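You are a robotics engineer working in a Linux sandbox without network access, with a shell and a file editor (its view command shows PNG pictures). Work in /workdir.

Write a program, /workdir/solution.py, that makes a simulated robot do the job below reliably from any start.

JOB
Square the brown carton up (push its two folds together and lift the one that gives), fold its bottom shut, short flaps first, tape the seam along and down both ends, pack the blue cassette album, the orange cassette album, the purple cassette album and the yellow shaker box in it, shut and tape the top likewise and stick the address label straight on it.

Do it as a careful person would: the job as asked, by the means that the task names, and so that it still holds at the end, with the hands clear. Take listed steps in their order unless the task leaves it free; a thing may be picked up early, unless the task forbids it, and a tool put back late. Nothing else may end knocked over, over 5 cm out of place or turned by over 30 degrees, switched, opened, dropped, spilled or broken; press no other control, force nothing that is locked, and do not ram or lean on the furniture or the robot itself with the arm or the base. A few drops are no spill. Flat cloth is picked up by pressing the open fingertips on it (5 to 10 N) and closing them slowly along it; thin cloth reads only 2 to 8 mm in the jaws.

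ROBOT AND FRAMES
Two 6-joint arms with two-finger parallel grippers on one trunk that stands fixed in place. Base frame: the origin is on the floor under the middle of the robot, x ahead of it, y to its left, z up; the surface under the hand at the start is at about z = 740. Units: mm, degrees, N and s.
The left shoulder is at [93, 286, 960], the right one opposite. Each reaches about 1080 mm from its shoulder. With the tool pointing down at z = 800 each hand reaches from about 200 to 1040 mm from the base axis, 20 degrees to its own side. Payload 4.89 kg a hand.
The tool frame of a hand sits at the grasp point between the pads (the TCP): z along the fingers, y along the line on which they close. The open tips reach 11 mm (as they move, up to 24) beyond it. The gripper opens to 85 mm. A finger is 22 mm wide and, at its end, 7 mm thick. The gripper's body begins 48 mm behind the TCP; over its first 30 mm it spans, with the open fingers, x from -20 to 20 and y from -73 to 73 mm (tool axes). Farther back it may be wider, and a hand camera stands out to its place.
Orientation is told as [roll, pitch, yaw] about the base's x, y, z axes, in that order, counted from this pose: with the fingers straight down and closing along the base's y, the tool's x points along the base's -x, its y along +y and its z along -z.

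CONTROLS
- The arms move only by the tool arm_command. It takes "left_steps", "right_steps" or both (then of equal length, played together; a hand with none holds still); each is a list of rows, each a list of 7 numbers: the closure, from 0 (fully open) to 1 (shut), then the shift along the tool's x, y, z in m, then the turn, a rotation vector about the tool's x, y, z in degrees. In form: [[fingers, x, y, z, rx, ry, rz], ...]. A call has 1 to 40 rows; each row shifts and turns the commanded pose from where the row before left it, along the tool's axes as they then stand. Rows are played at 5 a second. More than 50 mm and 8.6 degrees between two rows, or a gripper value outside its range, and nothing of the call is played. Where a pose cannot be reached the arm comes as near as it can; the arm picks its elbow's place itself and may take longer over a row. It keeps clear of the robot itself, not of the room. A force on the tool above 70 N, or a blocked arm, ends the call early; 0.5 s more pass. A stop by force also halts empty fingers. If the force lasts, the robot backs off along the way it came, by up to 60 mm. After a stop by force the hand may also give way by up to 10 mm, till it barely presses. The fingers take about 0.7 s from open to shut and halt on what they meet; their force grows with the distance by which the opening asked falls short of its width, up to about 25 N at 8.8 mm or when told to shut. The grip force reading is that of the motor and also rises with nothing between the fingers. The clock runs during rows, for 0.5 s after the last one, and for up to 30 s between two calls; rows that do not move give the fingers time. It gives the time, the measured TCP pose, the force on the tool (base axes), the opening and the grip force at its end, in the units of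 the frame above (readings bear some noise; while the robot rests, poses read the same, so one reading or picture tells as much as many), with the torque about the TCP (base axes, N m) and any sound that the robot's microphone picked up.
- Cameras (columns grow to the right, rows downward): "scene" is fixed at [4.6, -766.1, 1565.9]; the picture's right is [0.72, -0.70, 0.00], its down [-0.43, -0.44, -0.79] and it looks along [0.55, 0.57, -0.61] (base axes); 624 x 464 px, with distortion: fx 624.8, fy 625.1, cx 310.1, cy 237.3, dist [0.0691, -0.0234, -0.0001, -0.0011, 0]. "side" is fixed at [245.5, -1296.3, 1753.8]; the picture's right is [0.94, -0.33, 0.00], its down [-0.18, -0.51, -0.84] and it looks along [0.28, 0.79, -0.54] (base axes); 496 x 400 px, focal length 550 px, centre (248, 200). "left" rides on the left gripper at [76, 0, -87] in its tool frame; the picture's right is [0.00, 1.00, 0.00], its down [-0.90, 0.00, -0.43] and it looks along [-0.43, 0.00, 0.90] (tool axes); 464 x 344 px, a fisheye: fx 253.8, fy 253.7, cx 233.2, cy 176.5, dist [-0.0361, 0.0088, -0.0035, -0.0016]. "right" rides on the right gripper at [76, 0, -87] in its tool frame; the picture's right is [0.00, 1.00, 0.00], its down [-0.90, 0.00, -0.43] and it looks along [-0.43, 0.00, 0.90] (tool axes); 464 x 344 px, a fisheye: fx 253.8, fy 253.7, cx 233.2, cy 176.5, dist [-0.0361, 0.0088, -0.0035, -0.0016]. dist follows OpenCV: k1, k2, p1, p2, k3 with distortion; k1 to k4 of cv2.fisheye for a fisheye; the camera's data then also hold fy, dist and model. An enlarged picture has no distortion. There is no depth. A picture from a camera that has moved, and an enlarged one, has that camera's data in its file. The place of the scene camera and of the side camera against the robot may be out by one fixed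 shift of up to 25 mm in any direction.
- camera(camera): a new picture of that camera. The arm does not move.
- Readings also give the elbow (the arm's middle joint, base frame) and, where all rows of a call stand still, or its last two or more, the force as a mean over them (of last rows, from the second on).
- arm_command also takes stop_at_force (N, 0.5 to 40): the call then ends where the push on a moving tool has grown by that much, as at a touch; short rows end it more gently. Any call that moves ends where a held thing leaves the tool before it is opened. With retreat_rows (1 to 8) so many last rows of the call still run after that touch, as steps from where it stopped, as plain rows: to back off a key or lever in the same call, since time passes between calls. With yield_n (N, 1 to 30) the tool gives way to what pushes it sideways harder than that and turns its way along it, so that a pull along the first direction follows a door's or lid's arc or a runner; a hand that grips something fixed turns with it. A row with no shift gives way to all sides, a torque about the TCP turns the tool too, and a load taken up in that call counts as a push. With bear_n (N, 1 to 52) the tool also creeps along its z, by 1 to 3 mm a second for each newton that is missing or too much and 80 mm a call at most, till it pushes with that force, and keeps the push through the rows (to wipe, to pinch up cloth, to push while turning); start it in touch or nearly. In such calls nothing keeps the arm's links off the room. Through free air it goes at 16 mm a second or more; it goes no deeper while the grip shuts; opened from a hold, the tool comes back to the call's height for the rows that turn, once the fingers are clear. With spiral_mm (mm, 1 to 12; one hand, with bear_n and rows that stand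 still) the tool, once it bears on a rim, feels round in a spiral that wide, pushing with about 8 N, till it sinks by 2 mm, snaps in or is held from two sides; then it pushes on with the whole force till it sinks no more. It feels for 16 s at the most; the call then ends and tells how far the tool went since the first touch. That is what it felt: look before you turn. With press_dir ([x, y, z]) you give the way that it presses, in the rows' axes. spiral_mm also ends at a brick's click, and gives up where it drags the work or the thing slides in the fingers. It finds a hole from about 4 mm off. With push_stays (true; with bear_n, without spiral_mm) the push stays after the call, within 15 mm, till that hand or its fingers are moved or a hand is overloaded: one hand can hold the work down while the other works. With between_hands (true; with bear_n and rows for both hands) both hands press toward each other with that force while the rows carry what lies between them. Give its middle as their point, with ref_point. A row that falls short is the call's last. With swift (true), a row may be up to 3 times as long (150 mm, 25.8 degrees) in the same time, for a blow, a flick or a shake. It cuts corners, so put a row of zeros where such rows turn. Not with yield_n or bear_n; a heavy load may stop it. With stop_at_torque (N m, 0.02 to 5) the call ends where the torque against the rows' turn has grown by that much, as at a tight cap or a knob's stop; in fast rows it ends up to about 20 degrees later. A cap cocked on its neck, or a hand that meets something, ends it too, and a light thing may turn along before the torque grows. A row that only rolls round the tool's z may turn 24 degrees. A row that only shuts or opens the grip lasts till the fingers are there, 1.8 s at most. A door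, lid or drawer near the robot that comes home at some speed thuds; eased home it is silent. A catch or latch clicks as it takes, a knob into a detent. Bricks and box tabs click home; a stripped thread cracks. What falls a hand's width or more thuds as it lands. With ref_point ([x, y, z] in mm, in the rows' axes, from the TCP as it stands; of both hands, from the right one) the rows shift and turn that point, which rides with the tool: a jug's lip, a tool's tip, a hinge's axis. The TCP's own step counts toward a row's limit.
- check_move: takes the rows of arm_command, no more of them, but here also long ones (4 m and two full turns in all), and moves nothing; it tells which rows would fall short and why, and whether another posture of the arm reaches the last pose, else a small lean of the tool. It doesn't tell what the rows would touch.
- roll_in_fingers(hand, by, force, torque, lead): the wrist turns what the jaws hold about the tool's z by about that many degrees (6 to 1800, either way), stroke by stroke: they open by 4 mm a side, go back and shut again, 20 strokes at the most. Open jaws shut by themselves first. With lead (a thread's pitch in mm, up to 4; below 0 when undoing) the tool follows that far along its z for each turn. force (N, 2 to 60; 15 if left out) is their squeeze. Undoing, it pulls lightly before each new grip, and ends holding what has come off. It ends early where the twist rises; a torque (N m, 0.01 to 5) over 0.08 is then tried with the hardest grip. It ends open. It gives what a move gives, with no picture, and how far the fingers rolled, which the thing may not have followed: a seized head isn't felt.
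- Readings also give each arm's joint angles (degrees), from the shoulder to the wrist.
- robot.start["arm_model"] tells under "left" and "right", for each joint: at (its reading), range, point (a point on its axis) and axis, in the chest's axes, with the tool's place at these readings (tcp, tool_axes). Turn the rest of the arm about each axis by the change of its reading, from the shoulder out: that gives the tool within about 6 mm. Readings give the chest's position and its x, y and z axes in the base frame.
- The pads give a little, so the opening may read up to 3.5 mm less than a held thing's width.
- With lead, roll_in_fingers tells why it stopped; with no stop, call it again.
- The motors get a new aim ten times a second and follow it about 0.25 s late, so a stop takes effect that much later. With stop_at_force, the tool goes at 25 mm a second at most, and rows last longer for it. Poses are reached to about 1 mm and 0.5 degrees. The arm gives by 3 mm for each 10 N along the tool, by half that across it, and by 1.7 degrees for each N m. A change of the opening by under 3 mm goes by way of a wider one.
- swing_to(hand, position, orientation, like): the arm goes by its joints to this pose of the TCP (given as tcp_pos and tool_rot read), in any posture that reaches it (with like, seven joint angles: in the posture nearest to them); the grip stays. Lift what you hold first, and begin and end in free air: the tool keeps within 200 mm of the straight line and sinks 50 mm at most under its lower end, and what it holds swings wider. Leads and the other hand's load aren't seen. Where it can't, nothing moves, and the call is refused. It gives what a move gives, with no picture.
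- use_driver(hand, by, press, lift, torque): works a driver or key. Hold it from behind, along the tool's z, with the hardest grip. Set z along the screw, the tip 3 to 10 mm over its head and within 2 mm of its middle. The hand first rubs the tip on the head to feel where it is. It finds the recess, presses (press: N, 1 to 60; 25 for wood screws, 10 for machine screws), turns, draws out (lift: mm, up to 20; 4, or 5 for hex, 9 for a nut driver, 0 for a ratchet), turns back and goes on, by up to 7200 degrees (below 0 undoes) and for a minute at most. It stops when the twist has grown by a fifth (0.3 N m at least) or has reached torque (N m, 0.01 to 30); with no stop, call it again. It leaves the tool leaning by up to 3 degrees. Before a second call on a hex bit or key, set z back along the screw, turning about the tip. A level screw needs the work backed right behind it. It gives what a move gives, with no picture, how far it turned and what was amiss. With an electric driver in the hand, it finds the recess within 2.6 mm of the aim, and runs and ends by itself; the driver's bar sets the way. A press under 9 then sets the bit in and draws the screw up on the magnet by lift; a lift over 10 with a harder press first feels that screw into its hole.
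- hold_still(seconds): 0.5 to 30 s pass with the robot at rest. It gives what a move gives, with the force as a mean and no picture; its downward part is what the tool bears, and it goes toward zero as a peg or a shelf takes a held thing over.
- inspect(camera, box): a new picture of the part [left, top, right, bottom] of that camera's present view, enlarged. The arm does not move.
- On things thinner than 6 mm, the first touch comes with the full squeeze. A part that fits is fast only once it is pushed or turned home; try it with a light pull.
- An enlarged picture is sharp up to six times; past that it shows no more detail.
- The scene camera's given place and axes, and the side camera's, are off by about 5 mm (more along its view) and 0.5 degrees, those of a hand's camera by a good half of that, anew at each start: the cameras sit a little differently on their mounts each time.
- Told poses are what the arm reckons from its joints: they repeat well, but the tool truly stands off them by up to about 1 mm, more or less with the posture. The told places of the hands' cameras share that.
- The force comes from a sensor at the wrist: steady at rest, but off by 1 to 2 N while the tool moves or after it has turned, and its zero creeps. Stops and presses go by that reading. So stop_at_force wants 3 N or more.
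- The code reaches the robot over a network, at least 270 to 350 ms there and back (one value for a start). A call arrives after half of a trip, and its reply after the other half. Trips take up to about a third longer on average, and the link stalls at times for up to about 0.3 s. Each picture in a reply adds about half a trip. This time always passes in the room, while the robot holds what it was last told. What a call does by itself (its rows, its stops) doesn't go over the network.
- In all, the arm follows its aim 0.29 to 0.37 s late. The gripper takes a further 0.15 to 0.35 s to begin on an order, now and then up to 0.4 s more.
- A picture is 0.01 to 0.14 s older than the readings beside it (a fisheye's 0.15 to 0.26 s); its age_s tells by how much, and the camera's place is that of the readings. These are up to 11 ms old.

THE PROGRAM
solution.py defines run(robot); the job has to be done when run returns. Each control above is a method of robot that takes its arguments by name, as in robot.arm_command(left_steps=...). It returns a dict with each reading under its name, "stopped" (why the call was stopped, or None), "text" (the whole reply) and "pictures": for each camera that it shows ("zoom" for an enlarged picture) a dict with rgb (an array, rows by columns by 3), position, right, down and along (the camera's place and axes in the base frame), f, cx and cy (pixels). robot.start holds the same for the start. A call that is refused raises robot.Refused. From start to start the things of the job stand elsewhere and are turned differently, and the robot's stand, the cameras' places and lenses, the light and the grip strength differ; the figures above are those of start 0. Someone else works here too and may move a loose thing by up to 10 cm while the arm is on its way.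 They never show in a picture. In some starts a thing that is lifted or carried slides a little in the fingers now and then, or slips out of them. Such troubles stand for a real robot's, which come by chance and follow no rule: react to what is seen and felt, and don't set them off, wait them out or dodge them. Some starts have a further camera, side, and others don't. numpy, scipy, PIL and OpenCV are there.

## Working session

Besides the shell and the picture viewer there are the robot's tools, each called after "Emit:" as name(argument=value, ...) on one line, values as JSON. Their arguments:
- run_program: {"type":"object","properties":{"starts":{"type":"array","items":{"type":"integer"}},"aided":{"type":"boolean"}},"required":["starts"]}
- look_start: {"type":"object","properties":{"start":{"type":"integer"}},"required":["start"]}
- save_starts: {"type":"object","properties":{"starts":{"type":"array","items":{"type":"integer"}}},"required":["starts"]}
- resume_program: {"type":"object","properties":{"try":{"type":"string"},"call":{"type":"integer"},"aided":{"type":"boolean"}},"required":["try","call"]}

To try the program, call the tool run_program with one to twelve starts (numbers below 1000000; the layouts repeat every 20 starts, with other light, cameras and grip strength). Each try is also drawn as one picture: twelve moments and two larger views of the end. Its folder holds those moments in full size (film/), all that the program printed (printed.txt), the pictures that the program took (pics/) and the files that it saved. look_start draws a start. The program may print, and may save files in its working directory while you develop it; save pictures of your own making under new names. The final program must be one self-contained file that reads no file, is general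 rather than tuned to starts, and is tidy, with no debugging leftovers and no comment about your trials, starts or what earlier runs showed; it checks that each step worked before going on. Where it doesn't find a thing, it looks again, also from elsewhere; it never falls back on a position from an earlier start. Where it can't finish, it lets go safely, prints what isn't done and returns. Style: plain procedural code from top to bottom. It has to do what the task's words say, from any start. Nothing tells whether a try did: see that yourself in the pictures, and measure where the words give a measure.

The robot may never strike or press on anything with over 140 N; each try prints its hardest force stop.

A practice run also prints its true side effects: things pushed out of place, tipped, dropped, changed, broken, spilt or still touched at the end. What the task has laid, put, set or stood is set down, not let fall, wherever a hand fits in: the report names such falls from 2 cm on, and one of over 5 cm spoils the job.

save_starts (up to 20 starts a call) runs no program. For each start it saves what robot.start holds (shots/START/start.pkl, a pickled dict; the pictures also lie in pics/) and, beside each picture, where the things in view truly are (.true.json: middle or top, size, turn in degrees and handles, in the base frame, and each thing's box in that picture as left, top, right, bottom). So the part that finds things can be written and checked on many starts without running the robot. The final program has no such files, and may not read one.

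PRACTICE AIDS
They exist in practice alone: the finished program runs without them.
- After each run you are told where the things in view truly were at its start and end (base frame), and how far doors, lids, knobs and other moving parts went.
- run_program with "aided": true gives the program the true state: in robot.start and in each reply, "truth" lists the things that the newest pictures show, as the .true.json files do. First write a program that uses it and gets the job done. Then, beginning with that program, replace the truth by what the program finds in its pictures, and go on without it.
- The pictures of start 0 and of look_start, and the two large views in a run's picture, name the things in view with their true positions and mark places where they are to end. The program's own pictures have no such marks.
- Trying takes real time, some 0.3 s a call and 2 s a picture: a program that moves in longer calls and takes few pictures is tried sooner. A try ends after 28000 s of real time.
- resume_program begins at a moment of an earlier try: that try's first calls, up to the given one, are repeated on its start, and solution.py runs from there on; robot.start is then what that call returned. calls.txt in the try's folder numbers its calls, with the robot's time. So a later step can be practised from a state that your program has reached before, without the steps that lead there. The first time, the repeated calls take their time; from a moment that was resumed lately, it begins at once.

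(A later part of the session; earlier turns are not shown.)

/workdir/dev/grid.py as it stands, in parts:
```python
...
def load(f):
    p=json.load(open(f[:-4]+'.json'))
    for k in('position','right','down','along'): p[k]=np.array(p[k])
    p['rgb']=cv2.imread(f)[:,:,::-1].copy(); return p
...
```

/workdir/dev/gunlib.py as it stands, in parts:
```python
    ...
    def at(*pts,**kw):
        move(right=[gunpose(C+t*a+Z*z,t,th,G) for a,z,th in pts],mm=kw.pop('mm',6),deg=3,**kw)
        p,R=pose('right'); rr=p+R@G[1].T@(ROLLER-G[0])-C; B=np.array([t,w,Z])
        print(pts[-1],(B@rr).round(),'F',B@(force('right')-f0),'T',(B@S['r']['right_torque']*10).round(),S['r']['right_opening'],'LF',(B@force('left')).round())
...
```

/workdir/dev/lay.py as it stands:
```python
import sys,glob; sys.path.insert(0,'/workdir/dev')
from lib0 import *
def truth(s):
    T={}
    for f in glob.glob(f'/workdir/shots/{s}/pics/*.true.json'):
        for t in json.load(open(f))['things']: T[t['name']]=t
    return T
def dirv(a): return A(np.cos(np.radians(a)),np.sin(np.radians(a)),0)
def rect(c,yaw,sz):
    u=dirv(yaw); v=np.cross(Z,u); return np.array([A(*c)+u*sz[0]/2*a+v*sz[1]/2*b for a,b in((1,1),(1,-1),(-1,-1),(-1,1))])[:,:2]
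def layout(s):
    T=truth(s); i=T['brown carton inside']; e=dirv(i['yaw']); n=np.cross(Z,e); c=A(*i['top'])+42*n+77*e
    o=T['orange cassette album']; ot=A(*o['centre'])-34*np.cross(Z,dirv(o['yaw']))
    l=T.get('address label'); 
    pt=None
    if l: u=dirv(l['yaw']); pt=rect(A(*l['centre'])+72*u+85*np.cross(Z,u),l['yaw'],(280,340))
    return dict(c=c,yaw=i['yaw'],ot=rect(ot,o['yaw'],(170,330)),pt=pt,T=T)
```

View /tmp/m.png

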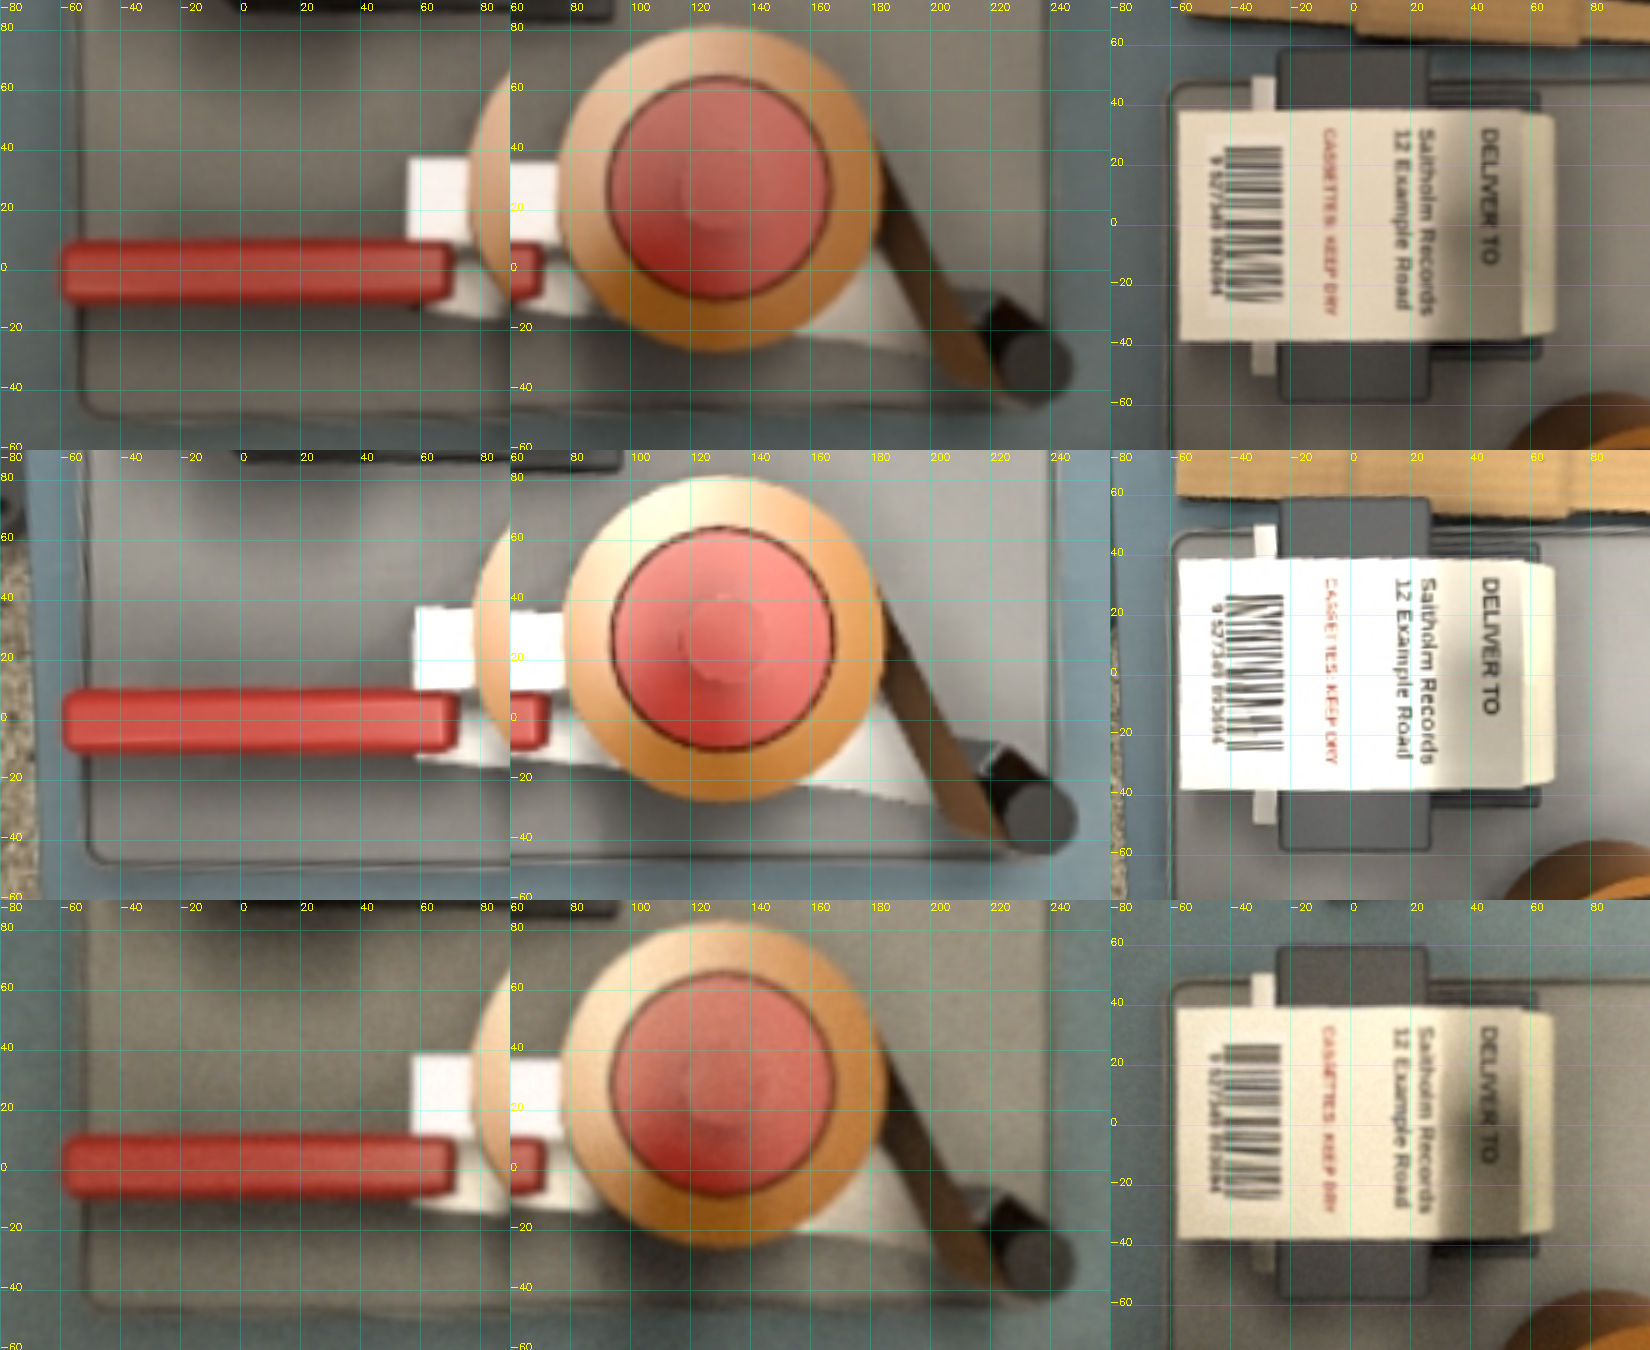

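```bash
cd /workdir; mkdir -p dev/src
cat > dev/src/1_base.py <<'E'
"""Builds, packs, tapes and labels a carton with two arms.

Units are mm, degrees and N, in the base frame. A hand's waypoint is (position, axes) or
(position, axes, closure), where None keeps the present value. The place of a thing is
(point, direction). For the carton, t runs along its seam toward the left arm and
w = Z x t runs across it toward the right arm.
"""
import re

import cv2
import numpy as np
from scipy.optimize import least_squares
from scipy.spatial.transform import Rotation

X, Y, Z = np.eye(3)
SIDE = {"left": 1, "right": -1}
DOWN = np.diag([-1.0, 1.0, -1.0])  # tool axes with the fingers straight down
BENCH = 740.0
STATE = {}  # the robot, its last readings, what each hand was told and the camera corrections


# ---------------------------------------------------------------- geometry

def vec(*values):
    return np.array(values, float)


def unit(v):
    return v / np.linalg.norm(v, axis=-1, keepdims=True)


def sin(degrees):
    return np.sin(np.radians(degrees))


def cos(degrees):
    return np.cos(np.radians(degrees))


def rot(axis, degrees):
    return Rotation.from_rotvec(unit(axis) * np.radians(degrees)).as_matrix()


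def heading(yaw):
    return vec(cos(yaw), sin(yaw), 0)


def yaw_of(direction):
    return np.degrees(np.arctan2(direction[1], direction[0]))


def wrap(angle, period=360):
    return (angle + period / 2) % period - period / 2


def across(direction):
    return np.cross(Z, direction)


def at_height(point, z):
    return vec(point[0], point[1], z)


def frame(z, x=None, y=None):
    """Tool axes with the fingers along z and x (or y) as near as can be to the one given."""
    z = unit(z)
    y = unit(np.cross(z, x) if y is None else y - z * (y @ z))
    return np.column_stack([np.cross(y, z), y, z])


def lean(toward, degrees):
    """Tool axes with the fingers down, and wrist and camera leaning toward a direction."""
    return frame(-Z * cos(degrees) - unit(toward) * sin(degrees), x=toward)


def shifted(waypoint, by):
    return (waypoint[0] + by,) + waypoint[1:]


def closure(gap):
    return 1 - gap / 85


def require(condition, trouble):
    if not condition:
        raise RuntimeError(trouble)


# ---------------------------------------------------------------- moving the arms

def call(control, **arguments):
    reply = getattr(STATE["robot"], control)(**arguments)
    STATE["readings"] = reply
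    STATE["heard"] += " ".join(re.findall(r"heard: (.*)", reply["text"])) + " "
    return reply


def pose(hand):
    readings = STATE["readings"]
    turn = Rotation.from_euler("xyz", readings[hand + "_tool_rot"], degrees=True)
    return vec(*readings[hand + "_tcp_pos"]), turn.as_matrix() @ DOWN


def force(hand):
    return vec(*STATE["readings"][hand + "_force"])


def opening(hand):
    return STATE["readings"][hand + "_opening"]


def aim(hand):
    """The pose that the hand was last told to take."""
    return STATE["aim"][hand]


def plan_rows(ways, mm, deg):
    """Cuts the hands' waypoints into equally many steps of at most mm and deg."""
    steps = {hand: [aim(hand) + (STATE["grip"][hand],)] for hand in ways}
    for k in range(max(map(len, ways.values()))):
        legs, count = {}, 1
        for hand, way in ways.items():
            p, R, grip = steps[hand][-1]
            goal = way[min(k, len(way) - 1)]
            shift = np.zeros(3) if goal[0] is None else goal[0] - p
            turn = np.zeros(3) if goal[1] is None else Rotation.from_matrix(R.T @ goal[1]).as_rotvec()
            legs[hand] = p, R, shift, turn, goal[2] if len(goal) > 2 else grip
            length = max(np.linalg.norm(shift) / mm, np.degrees(np.linalg.norm(turn)) / deg)
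            count = max(count, int(np.ceil(length - 1e-6)))
        for hand, (p, R, shift, turn, grip) in legs.items():
            for share in np.arange(1, count + 1) / count:
                steps[hand].append((p + shift * share, R @ Rotation.from_rotvec(turn * share).as_matrix(), grip))
    return steps


def row(a, b):
    shift = a[1].T @ (b[0] - a[0]) / 1000
    turn = np.degrees(Rotation.from_matrix(a[1].T @ b[1]).as_rotvec())
    return [float(v) for v in (b[2], *shift, *turn)]


def move(left=None, right=None, mm=30, deg=7, **options):
    """Moves the hands together through their waypoints. Tells whether stop_at_force ended it."""
    ways = {hand: [way] if isinstance(way, tuple) else way
            for hand, way in (("left", left), ("right", right)) if way is not None}
    steps = plan_rows(ways, mm, deg)
    total = len(next(iter(steps.values()))) - 1
    for first in range(0, total, 40):
        last = min(first + 40, total)
        rows = {hand + "_steps": [row(s[i], s[i + 1]) for i in range(first, last)] for hand, s in steps.items()}
        reply = call("arm_command", **rows, **options)
        for hand, s in steps.items():
            STATE["aim"][hand] = pose(hand) if reply["stopped"] else s[last][:2]
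            STATE["grip"][hand] = s[last][2]
        parted = re.search(r"row (\d+) \((\w+) hand\): the held thing left", reply["text"])
        if parted and parted[2] not in STATE["holding"]:
            # Fingers that only touched something have come off it: go on with the rest.
            rest = min(total, first + int(parted[1]) + 1)
            return move(**{hand: s[rest:] for hand, s in steps.items()}, mm=48, deg=8.5, **options)
        if reply["stopped"]:
            require("as was asked" in reply["stopped"], reply["stopped"])
            return True
        for hand in steps:
            if np.linalg.norm(pose(hand)[0] - aim(hand)[0]) > 25:
                STATE["aim"][hand] = pose(hand)
                raise RuntimeError(f"the {hand} arm fell short of its aim")
    return False


def tilt_and_yaw(hand, p, R):
    """Splits tool axes into a tilt and a yaw that lies within the range of the wrist."""
    axis = np.cross(-Z, R[:, 2])
    size = np.linalg.norm(axis)
    tilt = axis / max(size, 1e-9) * np.arctan2(size, -R[2, 2])
    yaw = yaw_of(Rotation.from_rotvec(-tilt).as_matrix() @ R @ DOWN @ X)
    wrist = (p - 242 * R[:, 2] - vec(60, 420 * SIDE[hand], 0))[:2]
    middle = yaw_of(wrist) + SIDE[hand] * np.degrees(np.arcsin(min(1, 127 / np.linalg.norm(wrist))))
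    return tilt, middle + wrap(yaw - middle)


def travel(mm=45, deg=8.4, **ways):
    """Moves through free air. The wrist turns the way that it can, and corners are not cut."""
    routes = {}
    for hand, way in ways.items():
        p, R = aim(hand)
        routes[hand] = []
        for goal in [way] if isinstance(way, tuple) else way:
            p2, R2 = p if goal[0] is None else goal[0], R if goal[1] is None else goal[1]
            (tilt, yaw), (tilt2, yaw2) = tilt_and_yaw(hand, p, R), tilt_and_yaw(hand, p2, R2)
            for share in (1 / 3, 2 / 3, 1, 1):
                tilted = Rotation.from_rotvec(tilt + (tilt2 - tilt) * share).as_matrix()
                axes = tilted @ rot(Z, yaw + (yaw2 - yaw) * share) @ DOWN
                routes[hand].append((p + (p2 - p) * share, axes) + goal[2:])
            p, R = p2, R2
    move(**routes, mm=mm, deg=deg)


def both(pairs):
    """Turns a list of {hand: waypoint} into {hand: list of waypoints}."""
    return {hand: [pair[hand] for pair in pairs] for hand in SIDE}


def grip(**closures):
    move(**{hand: (None, None, value) for hand, value in closures.items()})


E
cat > dev/src/2_vision.py <<'E'
# ---------------------------------------------------------------- seeing with the hand cameras

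CAMERA_PLACE = vec(76, 0, -87)
CAMERA_AXES = np.column_stack([Y, vec(-cos(25.5), 0, -sin(25.5)), vec(-sin(25.5), 0, cos(25.5))])
# hue, tolerance of the hue, least saturation
COLOURS = {"brown": (32, 14, 0.25), "red": (3, 15, 0.3), "orange": (24, 10, 0.55),
           "yellow": (50, 11, 0.45), "blue": (218, 17, 0.38), "purple": (277, 28, 0.2)}


def viewpoint(target, distance, yaw=0, slant=(0, 0)):
    """The waypoint from which the hand's camera sees a target, clear of the open fingers."""
    sight = unit(vec(slant[0], slant[1], -1))
    right = heading(yaw + 90)
    right = unit(right - sight * (right @ sight))
    along = rot(right, -12) @ sight
    R = np.column_stack([right, np.cross(along, right), along]) @ CAMERA_AXES.T
    return target - sight * distance - R @ CAMERA_PLACE, R, 0


def picture(hand):
    pic = dict(call("camera", camera=hand)["pictures"][hand], hand=hand)
    pic["axes"] = np.column_stack([pic["right"], pic["down"], pic["along"]])
    pic["smooth"] = cv2.GaussianBlur(np.float32(pic["rgb"]) / 255, (0, 0), 0.8)
    return pic


def look(**ways):
    """Goes to the viewpoints, lets the arms settle and takes a picture with each of these hands."""
    travel(**ways)
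    call("hold_still", seconds=0.5)
    for hand in ways:
        STATE["aim"][hand] = pose(hand)
    return [picture(hand) for hand in ways]


def camera_pose(pic, mount=None):
    """Place and axes of a picture's camera, corrected for how it sits on its mount."""
    mount = STATE["mount"][pic["hand"]] if mount is None else mount
    turn = Rotation.from_rotvec(np.radians(mount[3:])).as_matrix()
    return pic["position"] + pic["axes"] @ mount[:3], pic["axes"] @ turn


def sample(pic, image, points):
    """An image's values at a grid of points, and which of these are in view beside the fingers."""
    place, axes = camera_pose(pic)
    x, y, z = np.moveaxis((points - place) @ axes, -1, 0)
    radius = np.hypot(x, y) + 1e-9
    angle = np.minimum(np.arctan2(radius, z), 1.3)
    scale = angle * np.polyval([*pic["dist"][::-1], 1], angle ** 2) / radius
    x, y = x * scale, y * scale
    u, v = np.float32(pic["cx"] + pic["f"] * x), np.float32(pic["cy"] + pic["fy"] * y)
    seen = (u > 2) & (u < image.shape[1] - 3) & (v > 2) & (angle < 1) & (y < np.where(abs(x) < 0.26, 0.5, 0.13))
    return cv2.remap(image, u, v, cv2.INTER_LINEAR), seen


def level_grid(middle, half, step):
    """A level square of points, with rows along x and columns along y."""
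    ticks = np.arange(-(half // step), half // step + 1) * step
    return middle + ticks[:, None, None] * X + ticks[None, :, None] * Y


def features(pic, height):
    """Sight lines (camera axes) and descriptors of the details in a picture, as seen from above."""
    place, axes = camera_pose(pic)
    grid = level_grid(place + axes[:, 2] * (height - place[2]) / axes[2, 2], 330, 0.8)
    image, _ = sample(pic, cv2.cvtColor(np.uint8(pic["rgb"]), cv2.COLOR_RGB2GRAY), grid)
    keys, descriptors = cv2.SIFT_create(contrastThreshold=0.02).detectAndCompute(image, None)
    require(len(keys) > 10, "a picture shows nothing")
    pixels = np.array([(key.pt[1] - 0.25, key.pt[0] - 0.25, 0) for key in keys])
    return unit((grid[0, 0] + pixels * 0.8 - place) @ axes), descriptors


def calibrate(pics):
    """Finds how both cameras sit on their mounts: sight lines to the same detail have to meet."""
    found = [features(pic, BENCH + 70) for pic in pics]
    matches = []
    for i in range(len(pics)):
        for j in range(i):
            for best, second in cv2.BFMatcher().knnMatch(found[i][1], found[j][1], k=2):
                if best.distance < 0.75 * second.distance:
                    matches.append((i, j, found[i][0][best.queryIdx], found[j][0][best.trainIdx]))
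    first, second, lines1, lines2 = map(np.array, zip(*matches))

    def misses(mounts):
        poses = [camera_pose(pic, mounts[:6] if pic["hand"] == "left" else mounts[6:]) for pic in pics]
        places, axes = map(np.array, zip(*poses))
        u, v = np.einsum("nij,nj->ni", axes[first], lines1), np.einsum("nij,nj->ni", axes[second], lines2)
        normal, base = np.cross(u, v), places[second] - places[first]
        size = np.linalg.norm(normal, axis=1) + 1e-9
        far1, far2 = ((np.cross(base, line) * normal).sum(1) / size ** 2 for line in (v, u))
        pixels = (base * normal).sum(1) / size / (np.hypot(far1, far2) + 1e-9) * pics[0]["f"]
        height = places[first, 2] + u[:, 2] * far1
        return pixels, (np.minimum(far1, far2) > 150) & (height > BENCH - 40) & (height < BENCH + 310)

    mounts, spread = np.zeros(12), np.tile([2.5, 2.5, 6, 0.25, 0.25, 0.25], 2)
    pixels, usable = misses(mounts)
    usable &= abs(pixels) < 8
    for scale in (2, 0.5):
        mounts = least_squares(lambda m: np.r_[misses(m)[0][usable], 0.4 * m / spread],
                               mounts, loss="cauchy", f_scale=scale).x
    STATE["mount"] = {"left": mounts[:6], "right": mounts[6:]}


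def likeness(pic, colour):
    """How well each pixel matches a colour, from 0 to 1."""
    if colour == "white":
        return pic["smooth"].min(2)
    hue, saturation, value = cv2.split(cv2.cvtColor(pic["smooth"], cv2.COLOR_RGB2HSV))
    middle, tolerance, least = COLOURS[colour]
    match = np.clip((tolerance - abs(wrap(hue - middle))) / 4, 0, 1) * np.clip((saturation - least) / 0.1, 0, 1)
    return np.float32(match * (np.clip(value / 0.1 - 0.5, 0, 1) if colour == "brown" else value))


def rectangle(length, width, middle=(0, 0, 0), sides=(X, Y, -X, -Y)):
    """An outline: rows of a point and its outward normal, in the thing's own axes."""
    half = vec(length, width, 0) / 2
    rows = []
    for normal in sides:
        count = int(np.clip(abs(half @ across(normal)) / 2, 12, 30))
        rows += [np.r_[middle + half * (normal + across(normal) * s), normal] for s in np.linspace(-0.88, 0.88, count)]
    return np.array(rows)


def circle(radius, middle):
    return np.array([np.r_[middle + heading(yaw) * radius, heading(yaw)] for yaw in range(0, 360, 8)])


def search(pics, colour, outline, around, reach, yaws):
    """The rough place at which an outline best encloses a colour, and a score from 0 to 1."""
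    step = 3
    radius = int(np.linalg.norm(outline[:, :2], axis=1).max() / step) + 5
    grid = level_grid(around, reach + radius * step, step)
    views = [sample(pic, likeness(pic, colour), grid) for pic in pics]
    like = sum(value * seen for value, seen in views) / np.maximum(sum(seen * 1 for _, seen in views), 1)
    like = cv2.GaussianBlur(np.float32(like), (0, 0), 0.8)
    outside = np.linalg.norm(grid - around, axis=2) > reach
    best = (-np.inf, around, X)
    for yaw in yaws:
        kernel = np.zeros((2 * radius + 1, 2 * radius + 1), np.float32)
        for offset in (-9, -5, 5, 9):
            points = (outline[:, :3] + offset * outline[:, 3:]) @ rot(Z, yaw).T
            cells = np.int32(np.round(points[:, :2] / step)) + radius
            np.add.at(kernel, tuple(cells.T), -np.sign(offset) / (2 * len(outline)))
        score = cv2.filter2D(like, -1, kernel, borderType=cv2.BORDER_CONSTANT) - outside
        cell = np.unravel_index(score.argmax(), score.shape)
        if score[cell] > best[0]:
            best = (score[cell], grid[cell], heading(yaw))
    return best[1:], best[0]


def fit(pics, outline, place):
    """Draws an outline onto the edges near it. Gives the place and the share that lies on an edge."""
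    point, yaw = place[0], yaw_of(place[1])
    points, normals = outline[:, :3], outline[:, 3:]
    effect = np.tile(np.column_stack([normals[:, :2], np.cross(points, normals)[:, 2]]), (len(pics), 1))
    for span in (7, 5, 4, 4):
        offsets = np.arange(-span, span + 0.1, 0.25)
        grid = point + (points[:, None] + offsets[:, None] * normals[:, None]) @ rot(Z, yaw).T
        views = [sample(pic, cv2.cvtColor(pic["smooth"], cv2.COLOR_RGB2Lab), grid) for pic in pics]
        colours = cv2.GaussianBlur(np.vstack([value for value, _ in views]), (13, 1), 2.5)
        seen = np.vstack([seen for _, seen in views]).all(1)
        strength = np.linalg.norm(np.gradient(colours, 0.25, axis=1), axis=2)
        edge, clear = offsets[strength.argmax(1)], seen & (strength.max(1) > 1)
        change = np.zeros(3)
        for scale in (span, span / 2, span / 4, span / 4):
            weight = clear / (1 + ((edge - effect @ change) / scale) ** 2)
            change = np.linalg.solve(effect.T * weight @ effect + np.diag([0.1, 0.1, 100]), effect.T * weight @ edge)
        point, yaw = point + rot(Z, yaw) @ vec(*change[:2], 0), yaw + np.degrees(change[2])
    on_edge = clear & (abs(edge - effect @ change) < 2.5)
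    return (point, heading(yaw)), on_edge.sum() / max(seen.sum(), 0.7 * len(outline))


E
cat > /tmp/v.py <<'E'
import pickle,time,sys
exec(open('/workdir/dev/src/1_base.py').read()+open('/workdir/dev/src/2_vision.py').read())
np.set_printoptions(precision=1,suppress=True,linewidth=200)
def conv(p,h):
    pic=dict(p,hand=h); pic["axes"]=np.column_stack([pic["right"],pic["down"],pic["along"]]); pic["smooth"]=cv2.GaussianBlur(np.float32(pic["rgb"])/255,(0,0),.8); return pic
def data(s):
    out,T=pickle.load(open(f'/workdir/runs/041_start{s}/data.pkl','rb')); P={(o[0],o[1][0]):conv(o[2],o[1]) for o in out}
    STATE['mount']={h:np.zeros(6) for h in SIDE}; return P,T
if __name__=='__main__':
 for s in(3,4,7,11):
    P,T=data(s); t=time.time()
    calibrate([p for k,p in P.items() if k[0] in('s','c1','c2','c3','c4')]); print(s,STATE['mount'],round(time.time()-t,1))
    def test(name,keys,col,ol,c,yaw,yaws,per=180,reach=300):
        pics=[P[k] for k in keys]; t=time.time(); pl,sc=search(pics,col,ol,c+vec(40,30,0),reach,yaws); pl2,q=fit(pics,ol,pl)
        print('  %-7s%d'%(name,len(keys)),(pl[0]-c)[:2],(pl2[0]-c)[:2],'%.1f'%wrap(yaw_of(pl2[1])-yaw,per),'s%.2f q%.2f'%(sc,q),end=' |' if len(keys)>2 else '\n')
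    b=T['brown carton']; c=at_height(vec(*b['centre'])+77*heading(b['yaw']),748)
    Lk=[k for k in P if k[1]=='l' and k[0][0] in 'sc']; Rk=[k for k in P if k[1]=='r' and k[0][0] in 'sc']
    for keys in(Lk+Rk,[('fold','l'),('fold','r')]): test('flat',keys,'brown',rectangle(386,254),c,b['yaw'],range(-135,-44,3))
    for n in T:
        if 'album' in n or 'shaker' in n:
            for keys in(Lk,[('near','l')]): test(n[:6],keys,n.split()[0],rectangle(*T[n]['size'][:2]),at_height(T[n]['centre'],T[n]['foot_top_z'][1]),T[n]['yaw'],range(0,180,5),180 if 'album' in n else 90)
    l=T['address label']
    for keys in(Rk,[('near','r')]): test('label',keys,'white',rectangle(114,76,sides=(Y,-X,-Y)),vec(*l['centre']),l['yaw']+90,range(-45,46,5))
    g=T['red tape gun']
    for keys in(Rk,[('gun','r')]): test('gun',keys,'red',np.vstack([rectangle(130,23,(5,0,-10)),circle(37,(129,27.5,8))]),at_height(g['handles'][0],790),g['yaw'],range(0,360,4),360)
E
python3 /tmp/v.py
```

```text
3 {'left': array([-0.6, -0.4, -2.7,  0.2,  0.1, -0.2]), 'right': array([-1.7, -0. , -2.5, -0.4,  0. ,  0.4])} 4.4
  flat   10 [-2. -3.] [-0.5 -1.2] -0.3 s0.83 q0.70 |  flat   2 [-2. -3.] [-0.3 -3.7] -0.9 s0.84 q0.73
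  blue c 5 [-2.  0.] [-0.2 -0.4] 0.1 s0.42 q1.00 |  blue c 1 [-2.  0.] [ 0.1 -0.9] 0.2 s0.17 q1.00
  orange 5 [1. 0.] [-0.  -0.2] 0.2 s0.52 q1.00 |  orange 1 [1. 0.] [ 0.2 -0.6] 0.3 s0.56 q1.00
  purple 5 [1. 0.] [-0.  -0.9] 0.1 s0.32 q0.94 |  purple 1 [ 1. -3.] [ 0.2 -0.7] 0.2 s0.29 q0.99
  yellow 5 [1. 0.] [ 0.3 -1.2] 0.1 s0.76 q1.00 |  yellow 1 [ 1. -3.] [ 0.7 -1.8] 0.2 s0.82 q1.00
  label  5 [-2.  0.] [-0.2  0.1] 0.1 s0.42 q1.00 |  label  1 [-2.  0.] [-0.1 -0.1] 0.2 s0.37 q1.00
  gun    5 [1. 0.] [ 0.4 -0.6] 0.3 s0.54 q0.84 |  gun    1 [1. 0.] [ 0.2 -0.4] 0.1 s0.61 q1.00
4 {'left': array([ 0.2,  0.1,  0.6, -0.1,  0.1, -0.2]), 'right': array([-0.8, -1.5,  8.3,  0.2,  0.2, -0.1])} 3.6
  flat   10 [1. 0.] [ 0.4 -1. ] 0.2 s0.84 q0.79 |  flat   2 [ 1. -3.] [ 0.8 -0.9] -0.2 s0.88 q0.83
  blue c 5 [1. 0.] [-0.  -0.7] 0.1 s0.31 q1.00 |  blue c 1 [1. 0.] [ 0.5 -0.7] -0.0 s0.56 q1.00
  orange 5 [-2.  0.] [-0.9 -0.1] 0.1 s0.76 q0.99 |  orange 1 [-2.  3.] [-0.9  0.1] -0.0 s0.41 q1.00
  purple 5 [-2.  0.] [-1.1 -0.5] -0.1 s0.54 q1.00 |  purple 1 [-2.  0.] [-1.  -0.5] 0.1 s0.33 q1.00
  yellow 5 [ 1. -3.] [-0.3 -1. ] 0.2 s0.74 q1.00 |  yellow 1 [40.  3.] [46.   5.7] -7.2 s0.33 q0.57
  label  5 [-2.  0.] [0.1 0.1] 0.4 s0.53 q0.99 |  label  1 [1. 0.] [0.1 0.6] 0.4 s0.51 q1.00
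  gun    5 [4. 0.] [ 1.9 -1.9] 0.8 s0.66 q0.90 |  gun    1 [ 4. -3.] [ 1.6 -0.5] 0.2 s0.76 q0.98
7 {'left': array([  1.9,  -1.2, -11.1,  -0.1,   0.3,   0.2]), 'right': array([-1.4, -1. ,  3.7, -0.1,  0.1,  0.3])} 2.3
  flat   10 [1. 0.] [ 0.7 -0.8] 0.2 s0.86 q0.85 |  flat   2 [1. 0.] [ 1.  -1.2] 0.0 s0.64 q0.91
  blue c 5 [1. 0.] [1.2 0.3] -0.5 s0.50 q0.97 |  blue c 1 [1. 3.] [-0.3 -0. ] -0.1 s0.39 q1.00
  orange 5 [1. 0.] [1.3 0.2] 0.4 s0.61 q0.93 |  orange 1 [1. 0.] [ 0.4 -0.1] -0.4 s0.73 q1.00
  purple 5 [-5. -6.] [  1.8 -11.5] -3.9 s0.21 q0.77 |  purple 1 [1. 0.] [ 0.3 -0.8] -0.5 s0.46 q1.00
  yellow 5 [1. 0.] [0.9 0.9] -0.4 s0.68 q1.00 |  yellow 1 [1. 0.] [-0.4  0.3] -0.3 s0.28 q0.49
  label  5 [-2.  0.] [-1.  1.] -0.2 s0.50 q0.98 |  label  1 [-2.  0.] [-0.9  0.7] 0.1 s0.40 q1.00
  gun    5 [4. 3.] [1.4 1. ] -0.2 s0.71 q0.86 |  gun    1 [1. 3.] [1.1 1.6] -0.1 s0.66 q0.95
11 {'left': array([-3.1,  1.5, -2.7, -0.3,  0.2,  0.1]), 'right': array([ 0.7,  1.9,  7.2, -0.3, -0. , -0.4])} 2.2
  flat   10 [ 1. -3.] [ 0.  -1.5] 0.2 s0.80 q0.80 |  flat   2 [ 1. -3.] [ 0.  -1.8] -0.3 s0.87 q0.83
  blue c 5 [-2.  0.] [-0.5 -0.9] 0.1 s0.41 q1.00 |  blue c 1 [-2.  0.] [-0.3  0. ] 0.1 s0.24 q1.00
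  orange 5 [-2. -3.] [-0.8 -1.4] 0.1 s0.52 q1.00 |  orange 1 [-2.  0.] [-0.4 -0.9] 0.2 s0.54 q1.00
  purple 5 [-2. -3.] [-1.1 -1.7] -0.1 s0.34 q0.97 |  purple 1 [-2. -3.] [-0.7 -1.1] -0.0 s0.29 q1.00
  yellow 5 [-2.  0.] [-0.8 -1.1] 0.1 s0.76 q1.00 |  yellow 1 [1. 0.] [-0.4  0. ] 0.2 s0.79 q1.00
  label  5 [1. 0.] [ 0.7 -0.1] -0.4 s0.46 q1.00 |  label  1 [1. 0.] [ 0.5 -0. ] -0.4 s0.46 q1.00
  gun    5 [4. 0.] [ 2.9 -1.2] -0.3 s0.56 q0.95 |  gun    1 [4. 0.] [ 1.9 -0.5] -0.5 s0.63 q0.99
```

```bash
cd /workdir; cat >> dev/src/2_vision.py <<'E'
def within(points, place, length, width):
    """Which points lie in a level rectangle."""
    offset = points - place[0]
    return (abs(offset @ place[1]) < length / 2) & (abs(offset @ across(place[1])) < width / 2)


def bare_bench(pics, grid, ring):
    """Which points of a grid have the colour that prevails in a ring of it, in enough pictures."""
    votes, views = 0, 0
    for pic in pics:
        rgb, seen = sample(pic, np.log(pic["smooth"] + 0.03), grid)
        if (seen & ring).sum() < 0.2 * ring.sum():
            continue
        tint = cv2.GaussianBlur(rgb @ vec(-0.7, -0.3, 1), (0, 0), 1)
        bench = seen & ring & (tint > np.percentile(tint[seen & ring], 60))
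        tint -= np.median(tint[bench])
        light = rgb[..., 1] - np.median(rgb[bench, 1])
        votes = votes + (seen & (tint > -0.13) & (tint < 0.25) & (light > -0.8))
        views = views + seen
    return cv2.medianBlur(np.uint8(votes > 0.3 * views), 5) > 0


E
cat > /tmp/o.py <<'E'
exec(open('/tmp/v.py').read().split("if __name__")[0])
sys.path.insert(0,'/workdir/dev'); import lay
ims=[]
for s in(3,4,7,11):
    P,T=data(s); pics=[p for k,p in P.items() if k[0] in('s','c1','c2','c3','c4')]; calibrate(pics); pics+=[P['fold','l'],P['fold','r']]
    b=T['brown carton']; pl=(at_height(vec(*b['centre'])+77*heading(b['yaw']),748),heading(b['yaw']))
    g=level_grid(pl[0],400,2); ring=within(g,pl,500,340)&~within(g,pl,410,280)
    f=bare_bench(pics,g,ring); im=np.dstack([f*160]*3).astype(np.uint8); im=cv2.resize(im,None,fx=2,fy=2,interpolation=0)
    for n in('order tray','packing tray'):
        t=T[n]; r=lay.rect(t['centre'],t['yaw'],t['size'])-g[0,0,:2]; cv2.polylines(im,[np.int32(r[:,::-1].round())],True,(0,0,255))
    ims.append(im[100:700])
cv2.imwrite('/tmp/m.png',np.vstack([np.hstack(ims[:2]),np.hstack(ims[2:])]))
E
python3 /tmp/o.py; python3 - <<'E'
import sys; sys.path.insert(0,'/workdir/dev')
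from lay import *
for s in (0,1,2,5): print({k:(v['centre'],v['size'],v['yaw']) for k,v in truth(s).items() if 'leaf' in k or 'tray' in k})
E
```

```text
{'order tray': ([742.0, 280.0, 746.0], [170.0, 330.0, 12.0], -86.0), 'packing tray': ([709.0, -410.0, 744.0], [280.0, 340.0, 8.0], -90.0)}
{'carton leaflet': ([814.0, -132.0, 873.0], [420.0, 193.0, 265.0], -96.0)}
{'order tray': ([709.0, 422.0, 746.0], [170.0, 330.0, 12.0], 84.0)}
{'order tray': ([608.0, 460.0, 746.0], [170.0, 330.0, 12.0], 16.0)}
```

View /tmp/m.png

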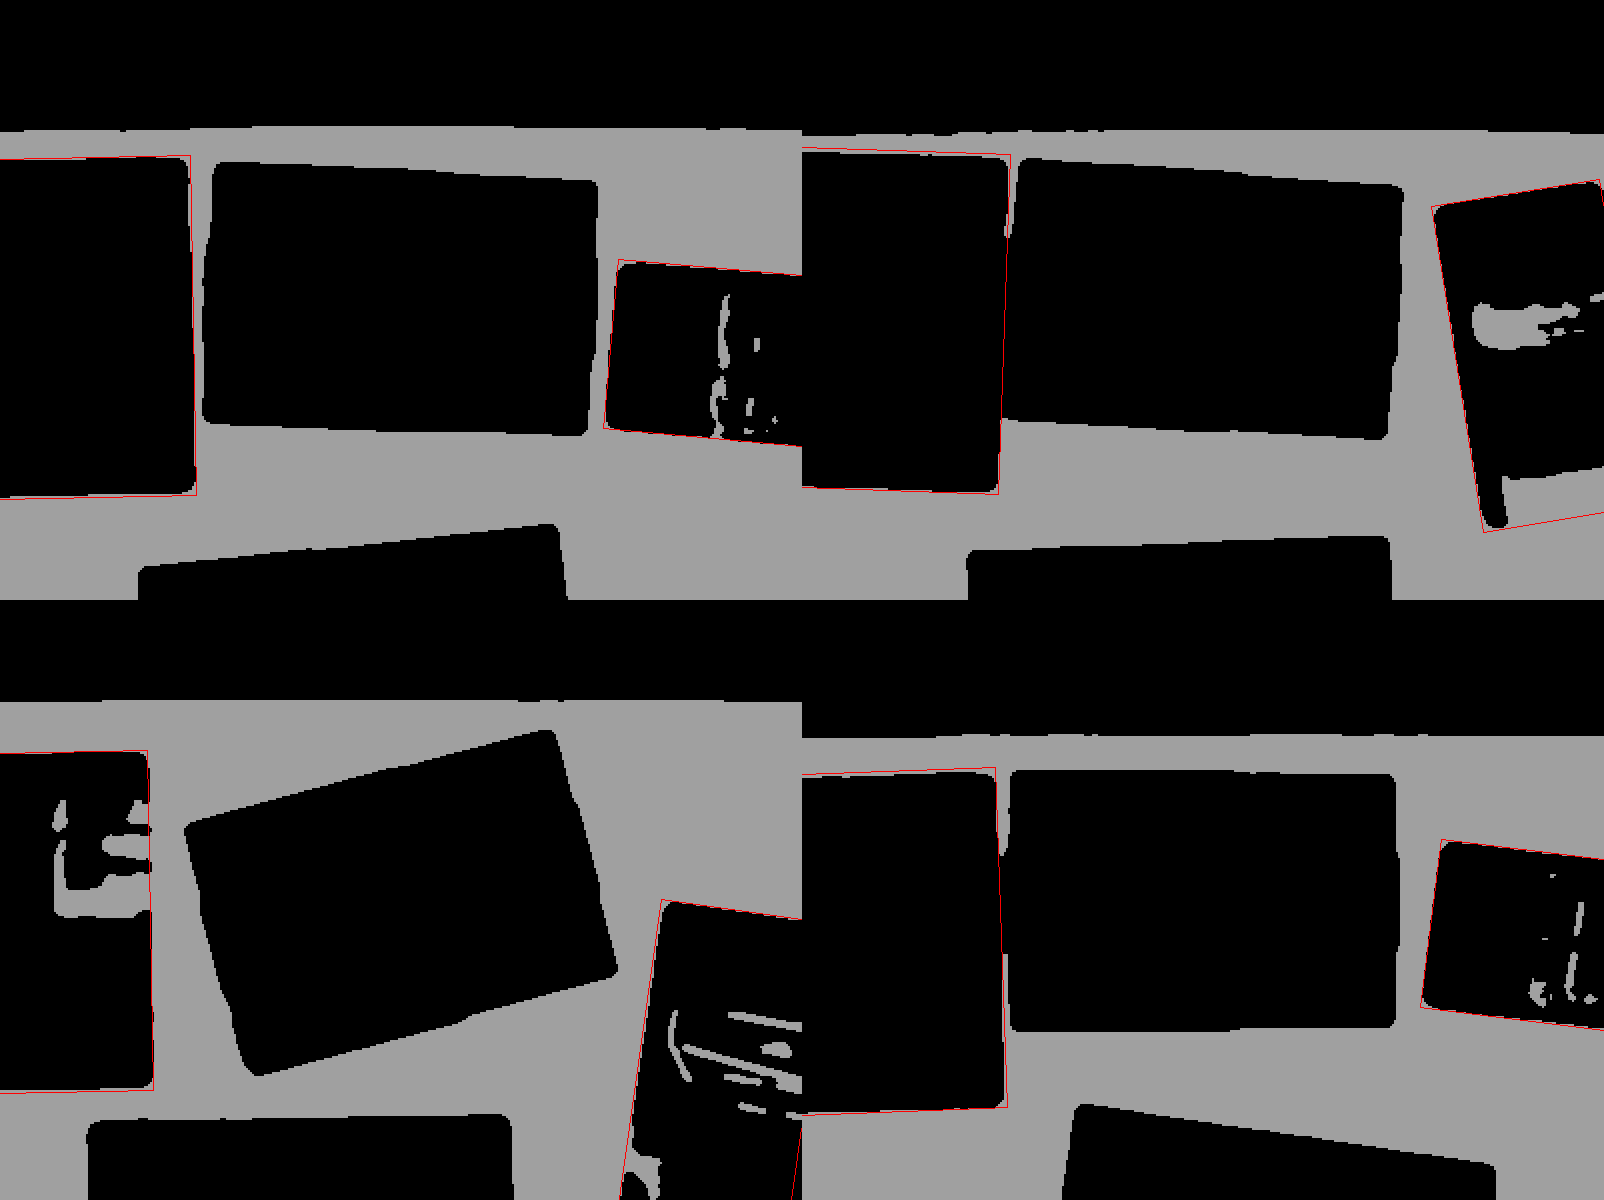

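```bash
cd /workdir; diff <(sed -n '/^def tape(/,/^def run(/p' runs/034_start9/solution.py) <(sed -n '/^def tape(/,$p' dev/gunlib.py) | head -20 | cut -c1-200; cut -c1-130 runs/034_start9/printed.txt | tail -42; cut -c1-150 runs/012_start9/printed.txt | head -8;  cut -c1-130 runs/033_start9/printed.txt | head -12
```

```text
28,55d27
< SHUT=(A(0,0,24.5),[A(a,b,0) for a in(-11,11) for b in(-6.5,6.5)]+[A(a,b,-6) for a in(-11,11) for b in(-13,13)])
< def OPEN(s): return (A(0,45.75*s,11),[A(a,b,0) for a in(-11,11) for b in(-3.25,3.25)])
< def on_flap(hinge,out,a,r,R,tip,g,lift=0):
<     a=np.radians(a); d=-out*np.sin(a)+Z*np.cos(a); n=out*np.cos(a)+Z*np.sin(a)
<     h=-min(n@R@c for c in tip[1])
<     return (hinge+d*r+n*(1.8+h+lift)-R@tip[0],R,g)
< def lean(d,deg,x): return frame(-Z*np.cos(np.radians(deg))-unit(d)*np.sin(np.radians(deg)),x=x)
< def up(q,h): return (q[0]+Z*h,)+q[1:]
< def close_flaps(C,t):
<     w=np.cross(Z,t); BOTH=(A(0,0,11),OPEN(1)[1])
<     RR=lean(w,15,w); RL=lean(t,40,t)
<     far=lambda a,r,lift=0: on_flap(C-t*116.8-4*Z+w*22,-t,a,r,RR,OPEN(np.sign(RR[:,1]@-t)),0,lift)
<     near=lambda a,r,lift=0: on_flap(C+t*116.8-4*Z+w*26,t,a,r,RL,SHUT,1,lift)
<     travel(right=[up(far(0,60,15),50),far(0,60,15)],left=[up(near(0,55,15),50),near(0,55,15)],deg=8); st('pre')
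<     move(right=[far(a,r) for a,r in((0,60),(20,59),(40,58),(55,58),(60,62),(62,64),(75,70),(85,73),(92,74.3))],left=[near(a,r) for a,r in((0,55),(20,54),(40,52),(55,50),(75,47),(95,44))],mm=12); st(
<     R2=lean(-w,32,-w)
<     first=lambda a,r,lift=0: on_flap(C-w*78.8,-w,a,r,R2,BOTH,0,lift)
<     travel(left=[(cur('left')+Z*60+t*50,None,1),(cur('left')+Z*120+t*70-w*110,lean(t-w,30,t-w),1),up(first(0,68,25),40),first(0,68,15)]); st('pre2')
<     move(left=[first(*x) for x in((0,68),(15,65),(30,62),(45,59),(60,57),(75,55),(90,53),(90,53,-6))],mm=12); st('first')
    red tape gun {'centre': [533.0, -392.0, 773.0], 'size': [307.0, 125.0, 58.0], 'yaw': -5.0, 'tilt': 0, 'foot_top_z': [744.0, 80
shut  [ 489 -405  776] F [-0.7 -0.5  4.8] T [-0.06, -0.05, 0.31] o 22.0 LF [-0.6 -0.8 12.7] 
23.8
60  [ 489 -405  835] F [-1.6 -0.2 -2.9] T [-0.15, 0.15, 0.29] o 22.0 LF [-0.9 -0.9 12.9] 
   gun: handle [-42.3  -0.8 -26.9] d [ 77.2 -16.4  52.1] tau 34.0 tilt 4 [789.0, 870.0]
280  [ 489 -405 1055] F [-1.7  0.  -2.8] T [-0.16, 0.16, 0.29] o 22.0 LF [-0.2 -1.3 13.3] 
    red tape gun {'centre': [534.0, -392.0, 1049.0], 'size': [307.0, 125.0, 58.0], 'yaw': -5.0, 'tilt': 7, 'foot_top_z': [1002.0, 
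G 39.7 48.4 0.5
[-145  -60  -90    0  110] F [ 2.2 -0.4 -2.7] 22.0 LF [ 0.  2. 13.] off [0. 0. 0.]
  !! heard: rip
[-132  -60  -90    4  110] F [-4.1  0.2 -0.4] 22.0 LF [-1.  2. 13.] off [-0.2 -0.   0. ]
[-132  -60  -90    8  110] F [-7.1 -0.7 -0.4] 22.3 LF [ 0.  2. 13.] off [-0.2 -0.   0. ]
  !! heard: snap, rip, rip
[-132  -10  -90    5   90] F [-4.2  0.2 -0.8] 22.3 LF [ 0.  2. 13.] off [-0.2 -0.   0. ]
[-132   -4  -90    4   84] F [-2.5  0.2 -0.3] 22.3 LF [ 0.  2. 13.] off [-0.2 -0.   0. ]
[-130    2  -60    4   76] F [-1.5  0.3  1.9] 22.3 LF [ 0.  2. 13.] off [-0.2 -0.   0. ]
[-125    7  -35    4   70] F [-0.9  0.5  0.4] 22.0 LF [ 0.  2. 12.] off [-0.2 -0.   0. ]
[-121   10  -35    4   66] F [-0.7  0.1  1.4] 22.0 LF [ 1.  2. 12.] off [-0.2 -0.   0. ]
[-116   13  -12    4   64] F [0.2 0.8 1. ] 22.0 LF [-0.  2. 12.] off [-0.2 -0.   0. ]
[-110   13    0    4   64] F [0.9 0.5 1.1] 22.0 LF [-0.  2. 12.] off [-0.2 -0.   0. ]
[-106   13    0    6   64] F [0.5 0.7 2.7] 22.0 LF [ 0.  2. 12.] off [-0.2 -0.  -1.5]
  !! heard: rip
[-55  13   0   8  80] F [-0.1  0.3  7.3] 22.0 LF [-0.  3. 12.] off [-0.2 -0.  -1.7]
side  l[578  79 854] F[-9 -3 37] r[ 601   -5 1042] F[-2  2  4] bb=90 bt=90 bw=90 ft=90 lb=90 lt=90 lw=90 rt=90 c[551  22 790] y154
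  !! heard: rip, rip, rip, rip
[70 13  0  7 48] F [0.2 0.4 7.5] 22.0 LF [ 6.  7. 37.] off [-0.2 -0.  -1.4]
  !! heard: rip
[108  13   0   5  38] F [0.3 1.5 5.9] 22.0 LF [ 6.  6. 37.] off [-0.2 -0.  -0.7]
[121  10  35   3  38] F [ 1.3  1.1 -0.3] 22.0 LF [ 6.  7. 37.] off [-0.2 -0.  -0.7]
[130   2  60   2  38] F [1.4 0.7 0.2] 22.0 LF [ 6.  7. 38.] off [-0.2 -0.  -0.7]
  !! heard: rip
[132  -4  90   2  38] F [4.  0.4 1.1] 22.0 LF [ 6.  7. 37.] off [-0.2 -0.  -0.7]
[132 -10  90   5  38] F [7.7 0.3 0.4] 22.3 LF [ 5.  7. 37.] off [ 3.1  0.  -0.7]
[132 -63  90   5  38] F [5.  0.4 0.7] 22.3 LF [ 5.  7. 37.] off [ 3.1  0.  -0.7]
[132 -63  90   1  44] F [ 1.6  0.9 -0.1] 22.3 LF [ 5.  7. 37.] off [ 3.1  0.  -0.7]
[132 -63  90   1  48] F [ 1.4  0.6 -0.4] 22.3 LF [ 5.  7. 37.] off [ 3.1  0.  -0.7]
  !! heard: snap
[132 -63  90   1  52] F [ 2.3  0.6 -0.1] 22.3 LF [ 5.  7. 36.] off [ 3.1  0.  -0.7]
[165  50  90   0  66] F [ 1.1  0.2 -0.1] 22.3 LF [ 5.  6. 37.] off [ 3.1  0.  -0.7]
  l[579  79 854] F[-7 -3 37] r[ 358  114 1074] F[-3  2 -3] bb=90 bt=90 bw=90 ft=90 lb=90 lt=90 lw=90 rt=90 c[551  22 790] y154.0
G 39.7 47.3 0.5
down  [ 486 -405  776] F [-1.2 -0.7  2.3] T [-0.05, -0.22, 0.2] o 22.0 LF [-1.5 -1.3 -1.2] 
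at  l[446 197 810] F[-1.4  0.5 -0.2] o42 r[455 -33 811] F[-2.5  1.2  2.8] o42 bb=0 bw=110 fb=0 lb=0 lt=0 lw=70 rb=-0 rt=0 rw=70
shut  l[446 199 812] F[-1.6  2.9  3.6] o4 r[454 -33 812] F[-2.3 -0.9  6.6] o4 bb=0 bw=107 fb=2 lb=2 lt=0 lw=73 rb=0 rt=0 rw=73
sq  l[445 186 854] F[-1.2  2.5 -0.7] o4 r[445 -46 854] F[-1.8 -3.   1.4] o4 bb=0 bw=90 fb=1 lb=1 lt=0 lw=90 rb=1 rt=0 rw=90
30  l[458 186 962] F[-1.   2.4 -0.9] o4 r[458 -46 962] F[-1.2 -4.2  0.2] o4 bb=0 bw=90 fb=1 lb=1 lt=0 lw=90 rb=1 rt=0 rw=90
60  l[ 497  186 1007] F[-0.9  3.  -1.1] o4 r[ 498  -46 1007] F[ 0.3 -4.5 -0.7] o4 bb=0 bw=90 fb=1 lb=1 lt=0 lw=90 rb=1 rt=0 rw=90
90  l[ 554  185 1025] F[ 0.6  2.4 -1.1] o4 r[ 555  -46 1025] F[ 1.  -4.6 -1.9] o4 bb=0 bw=90 fb=1 lb=2 lt=0 lw=90 rb=0 rt=0 rw=90
120  l[ 555  183 1024] F[-0.6  2.3  0.1] o4 r[ 556  -48 1025] F[ 2.1 -5.8 -2.4] o4 bb=0 bw=60 fb=1 ft=0 lb=2 lt=0 lw=120 rb=-0 rt=0 rw=120
[0.4, 0.15, -0.22] [-0.21, 0.12, -0.16]
pre  l[395  70 908] F[-2  0  0] r[619 -38 904] F[-2  1  0] bt=-0 bw=90 fb=90 ft=0 lb=90 lt=-1 lw=90 rt=0 rw=90 c[558  18 790] y154
short  l[459  39 860] F[-1 -3  4] r[535   3 848] F[ 0 -1  3] bb=90 bt=-0 bw=90 fb=90 ft=-0 lt=90 rb=90 rt=91 rw=90 c[550  22 790] 
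pre2  l[598 124 915] F[-1 -1 -2] r[534   3 849] F[ 0 -1  4] bb=90 bt=-0 bw=90 fb=90 ft=-0 lt=90 rb=90 rt=90 rw=90 c[550  22 790] y
first  l[562  51 854] F[-5 -4 13] r[534   3 849] F[1 0 3] bb=90 bt=90 bw=90 fb=90 ft=-0 lt=90 rb=90 rt=90 rw=90 c[550  22 790] y15
pre3  l[562  51 854] F[-5 -5 13] r[536 -92 916] F[-1  1  1] bb=90 bt=90 bw=90 fb=90 ft=-0 lt=90 rb=90 rt=90 rw=90 c[550  22 790] y
second  l[563  52 854] F[-4 -4 13] r[571 -22 853] F[ 0  6 11] bb=90 bt=90 bw=90 fb=90 ft=90 lb=90 lt=90 lw=90 rt=90 c[551  22 790]
hold  l[480  57 853] F[ 1 -2 11] r[571 -23 853] F[ 0  4 11] bt=88 fb=90 ft=90 lb=90 lt=90 lw=90 rb=90 rt=90 rw=90 c[551  22 790] y
off  l[480  57 853] F[ 1 -1 12] r[547 -70 957] F[-2  1  0] bb=90 bt=89 bw=90 fb=90 ft=90 lt=90 rb=90 rt=90 rw=90 c[551  22 790] y1
  !! stopped in row 7 (right hand): the held thing left the tool; the commanded pose is now the measured one
G 130.9 433.9 -249.9
  !! right hand out of reach, approached as far as the arm can: row 20 (row 20: joint 3 at its end (1 is at the shoulder); short b
Traceback (most recent call last):
```

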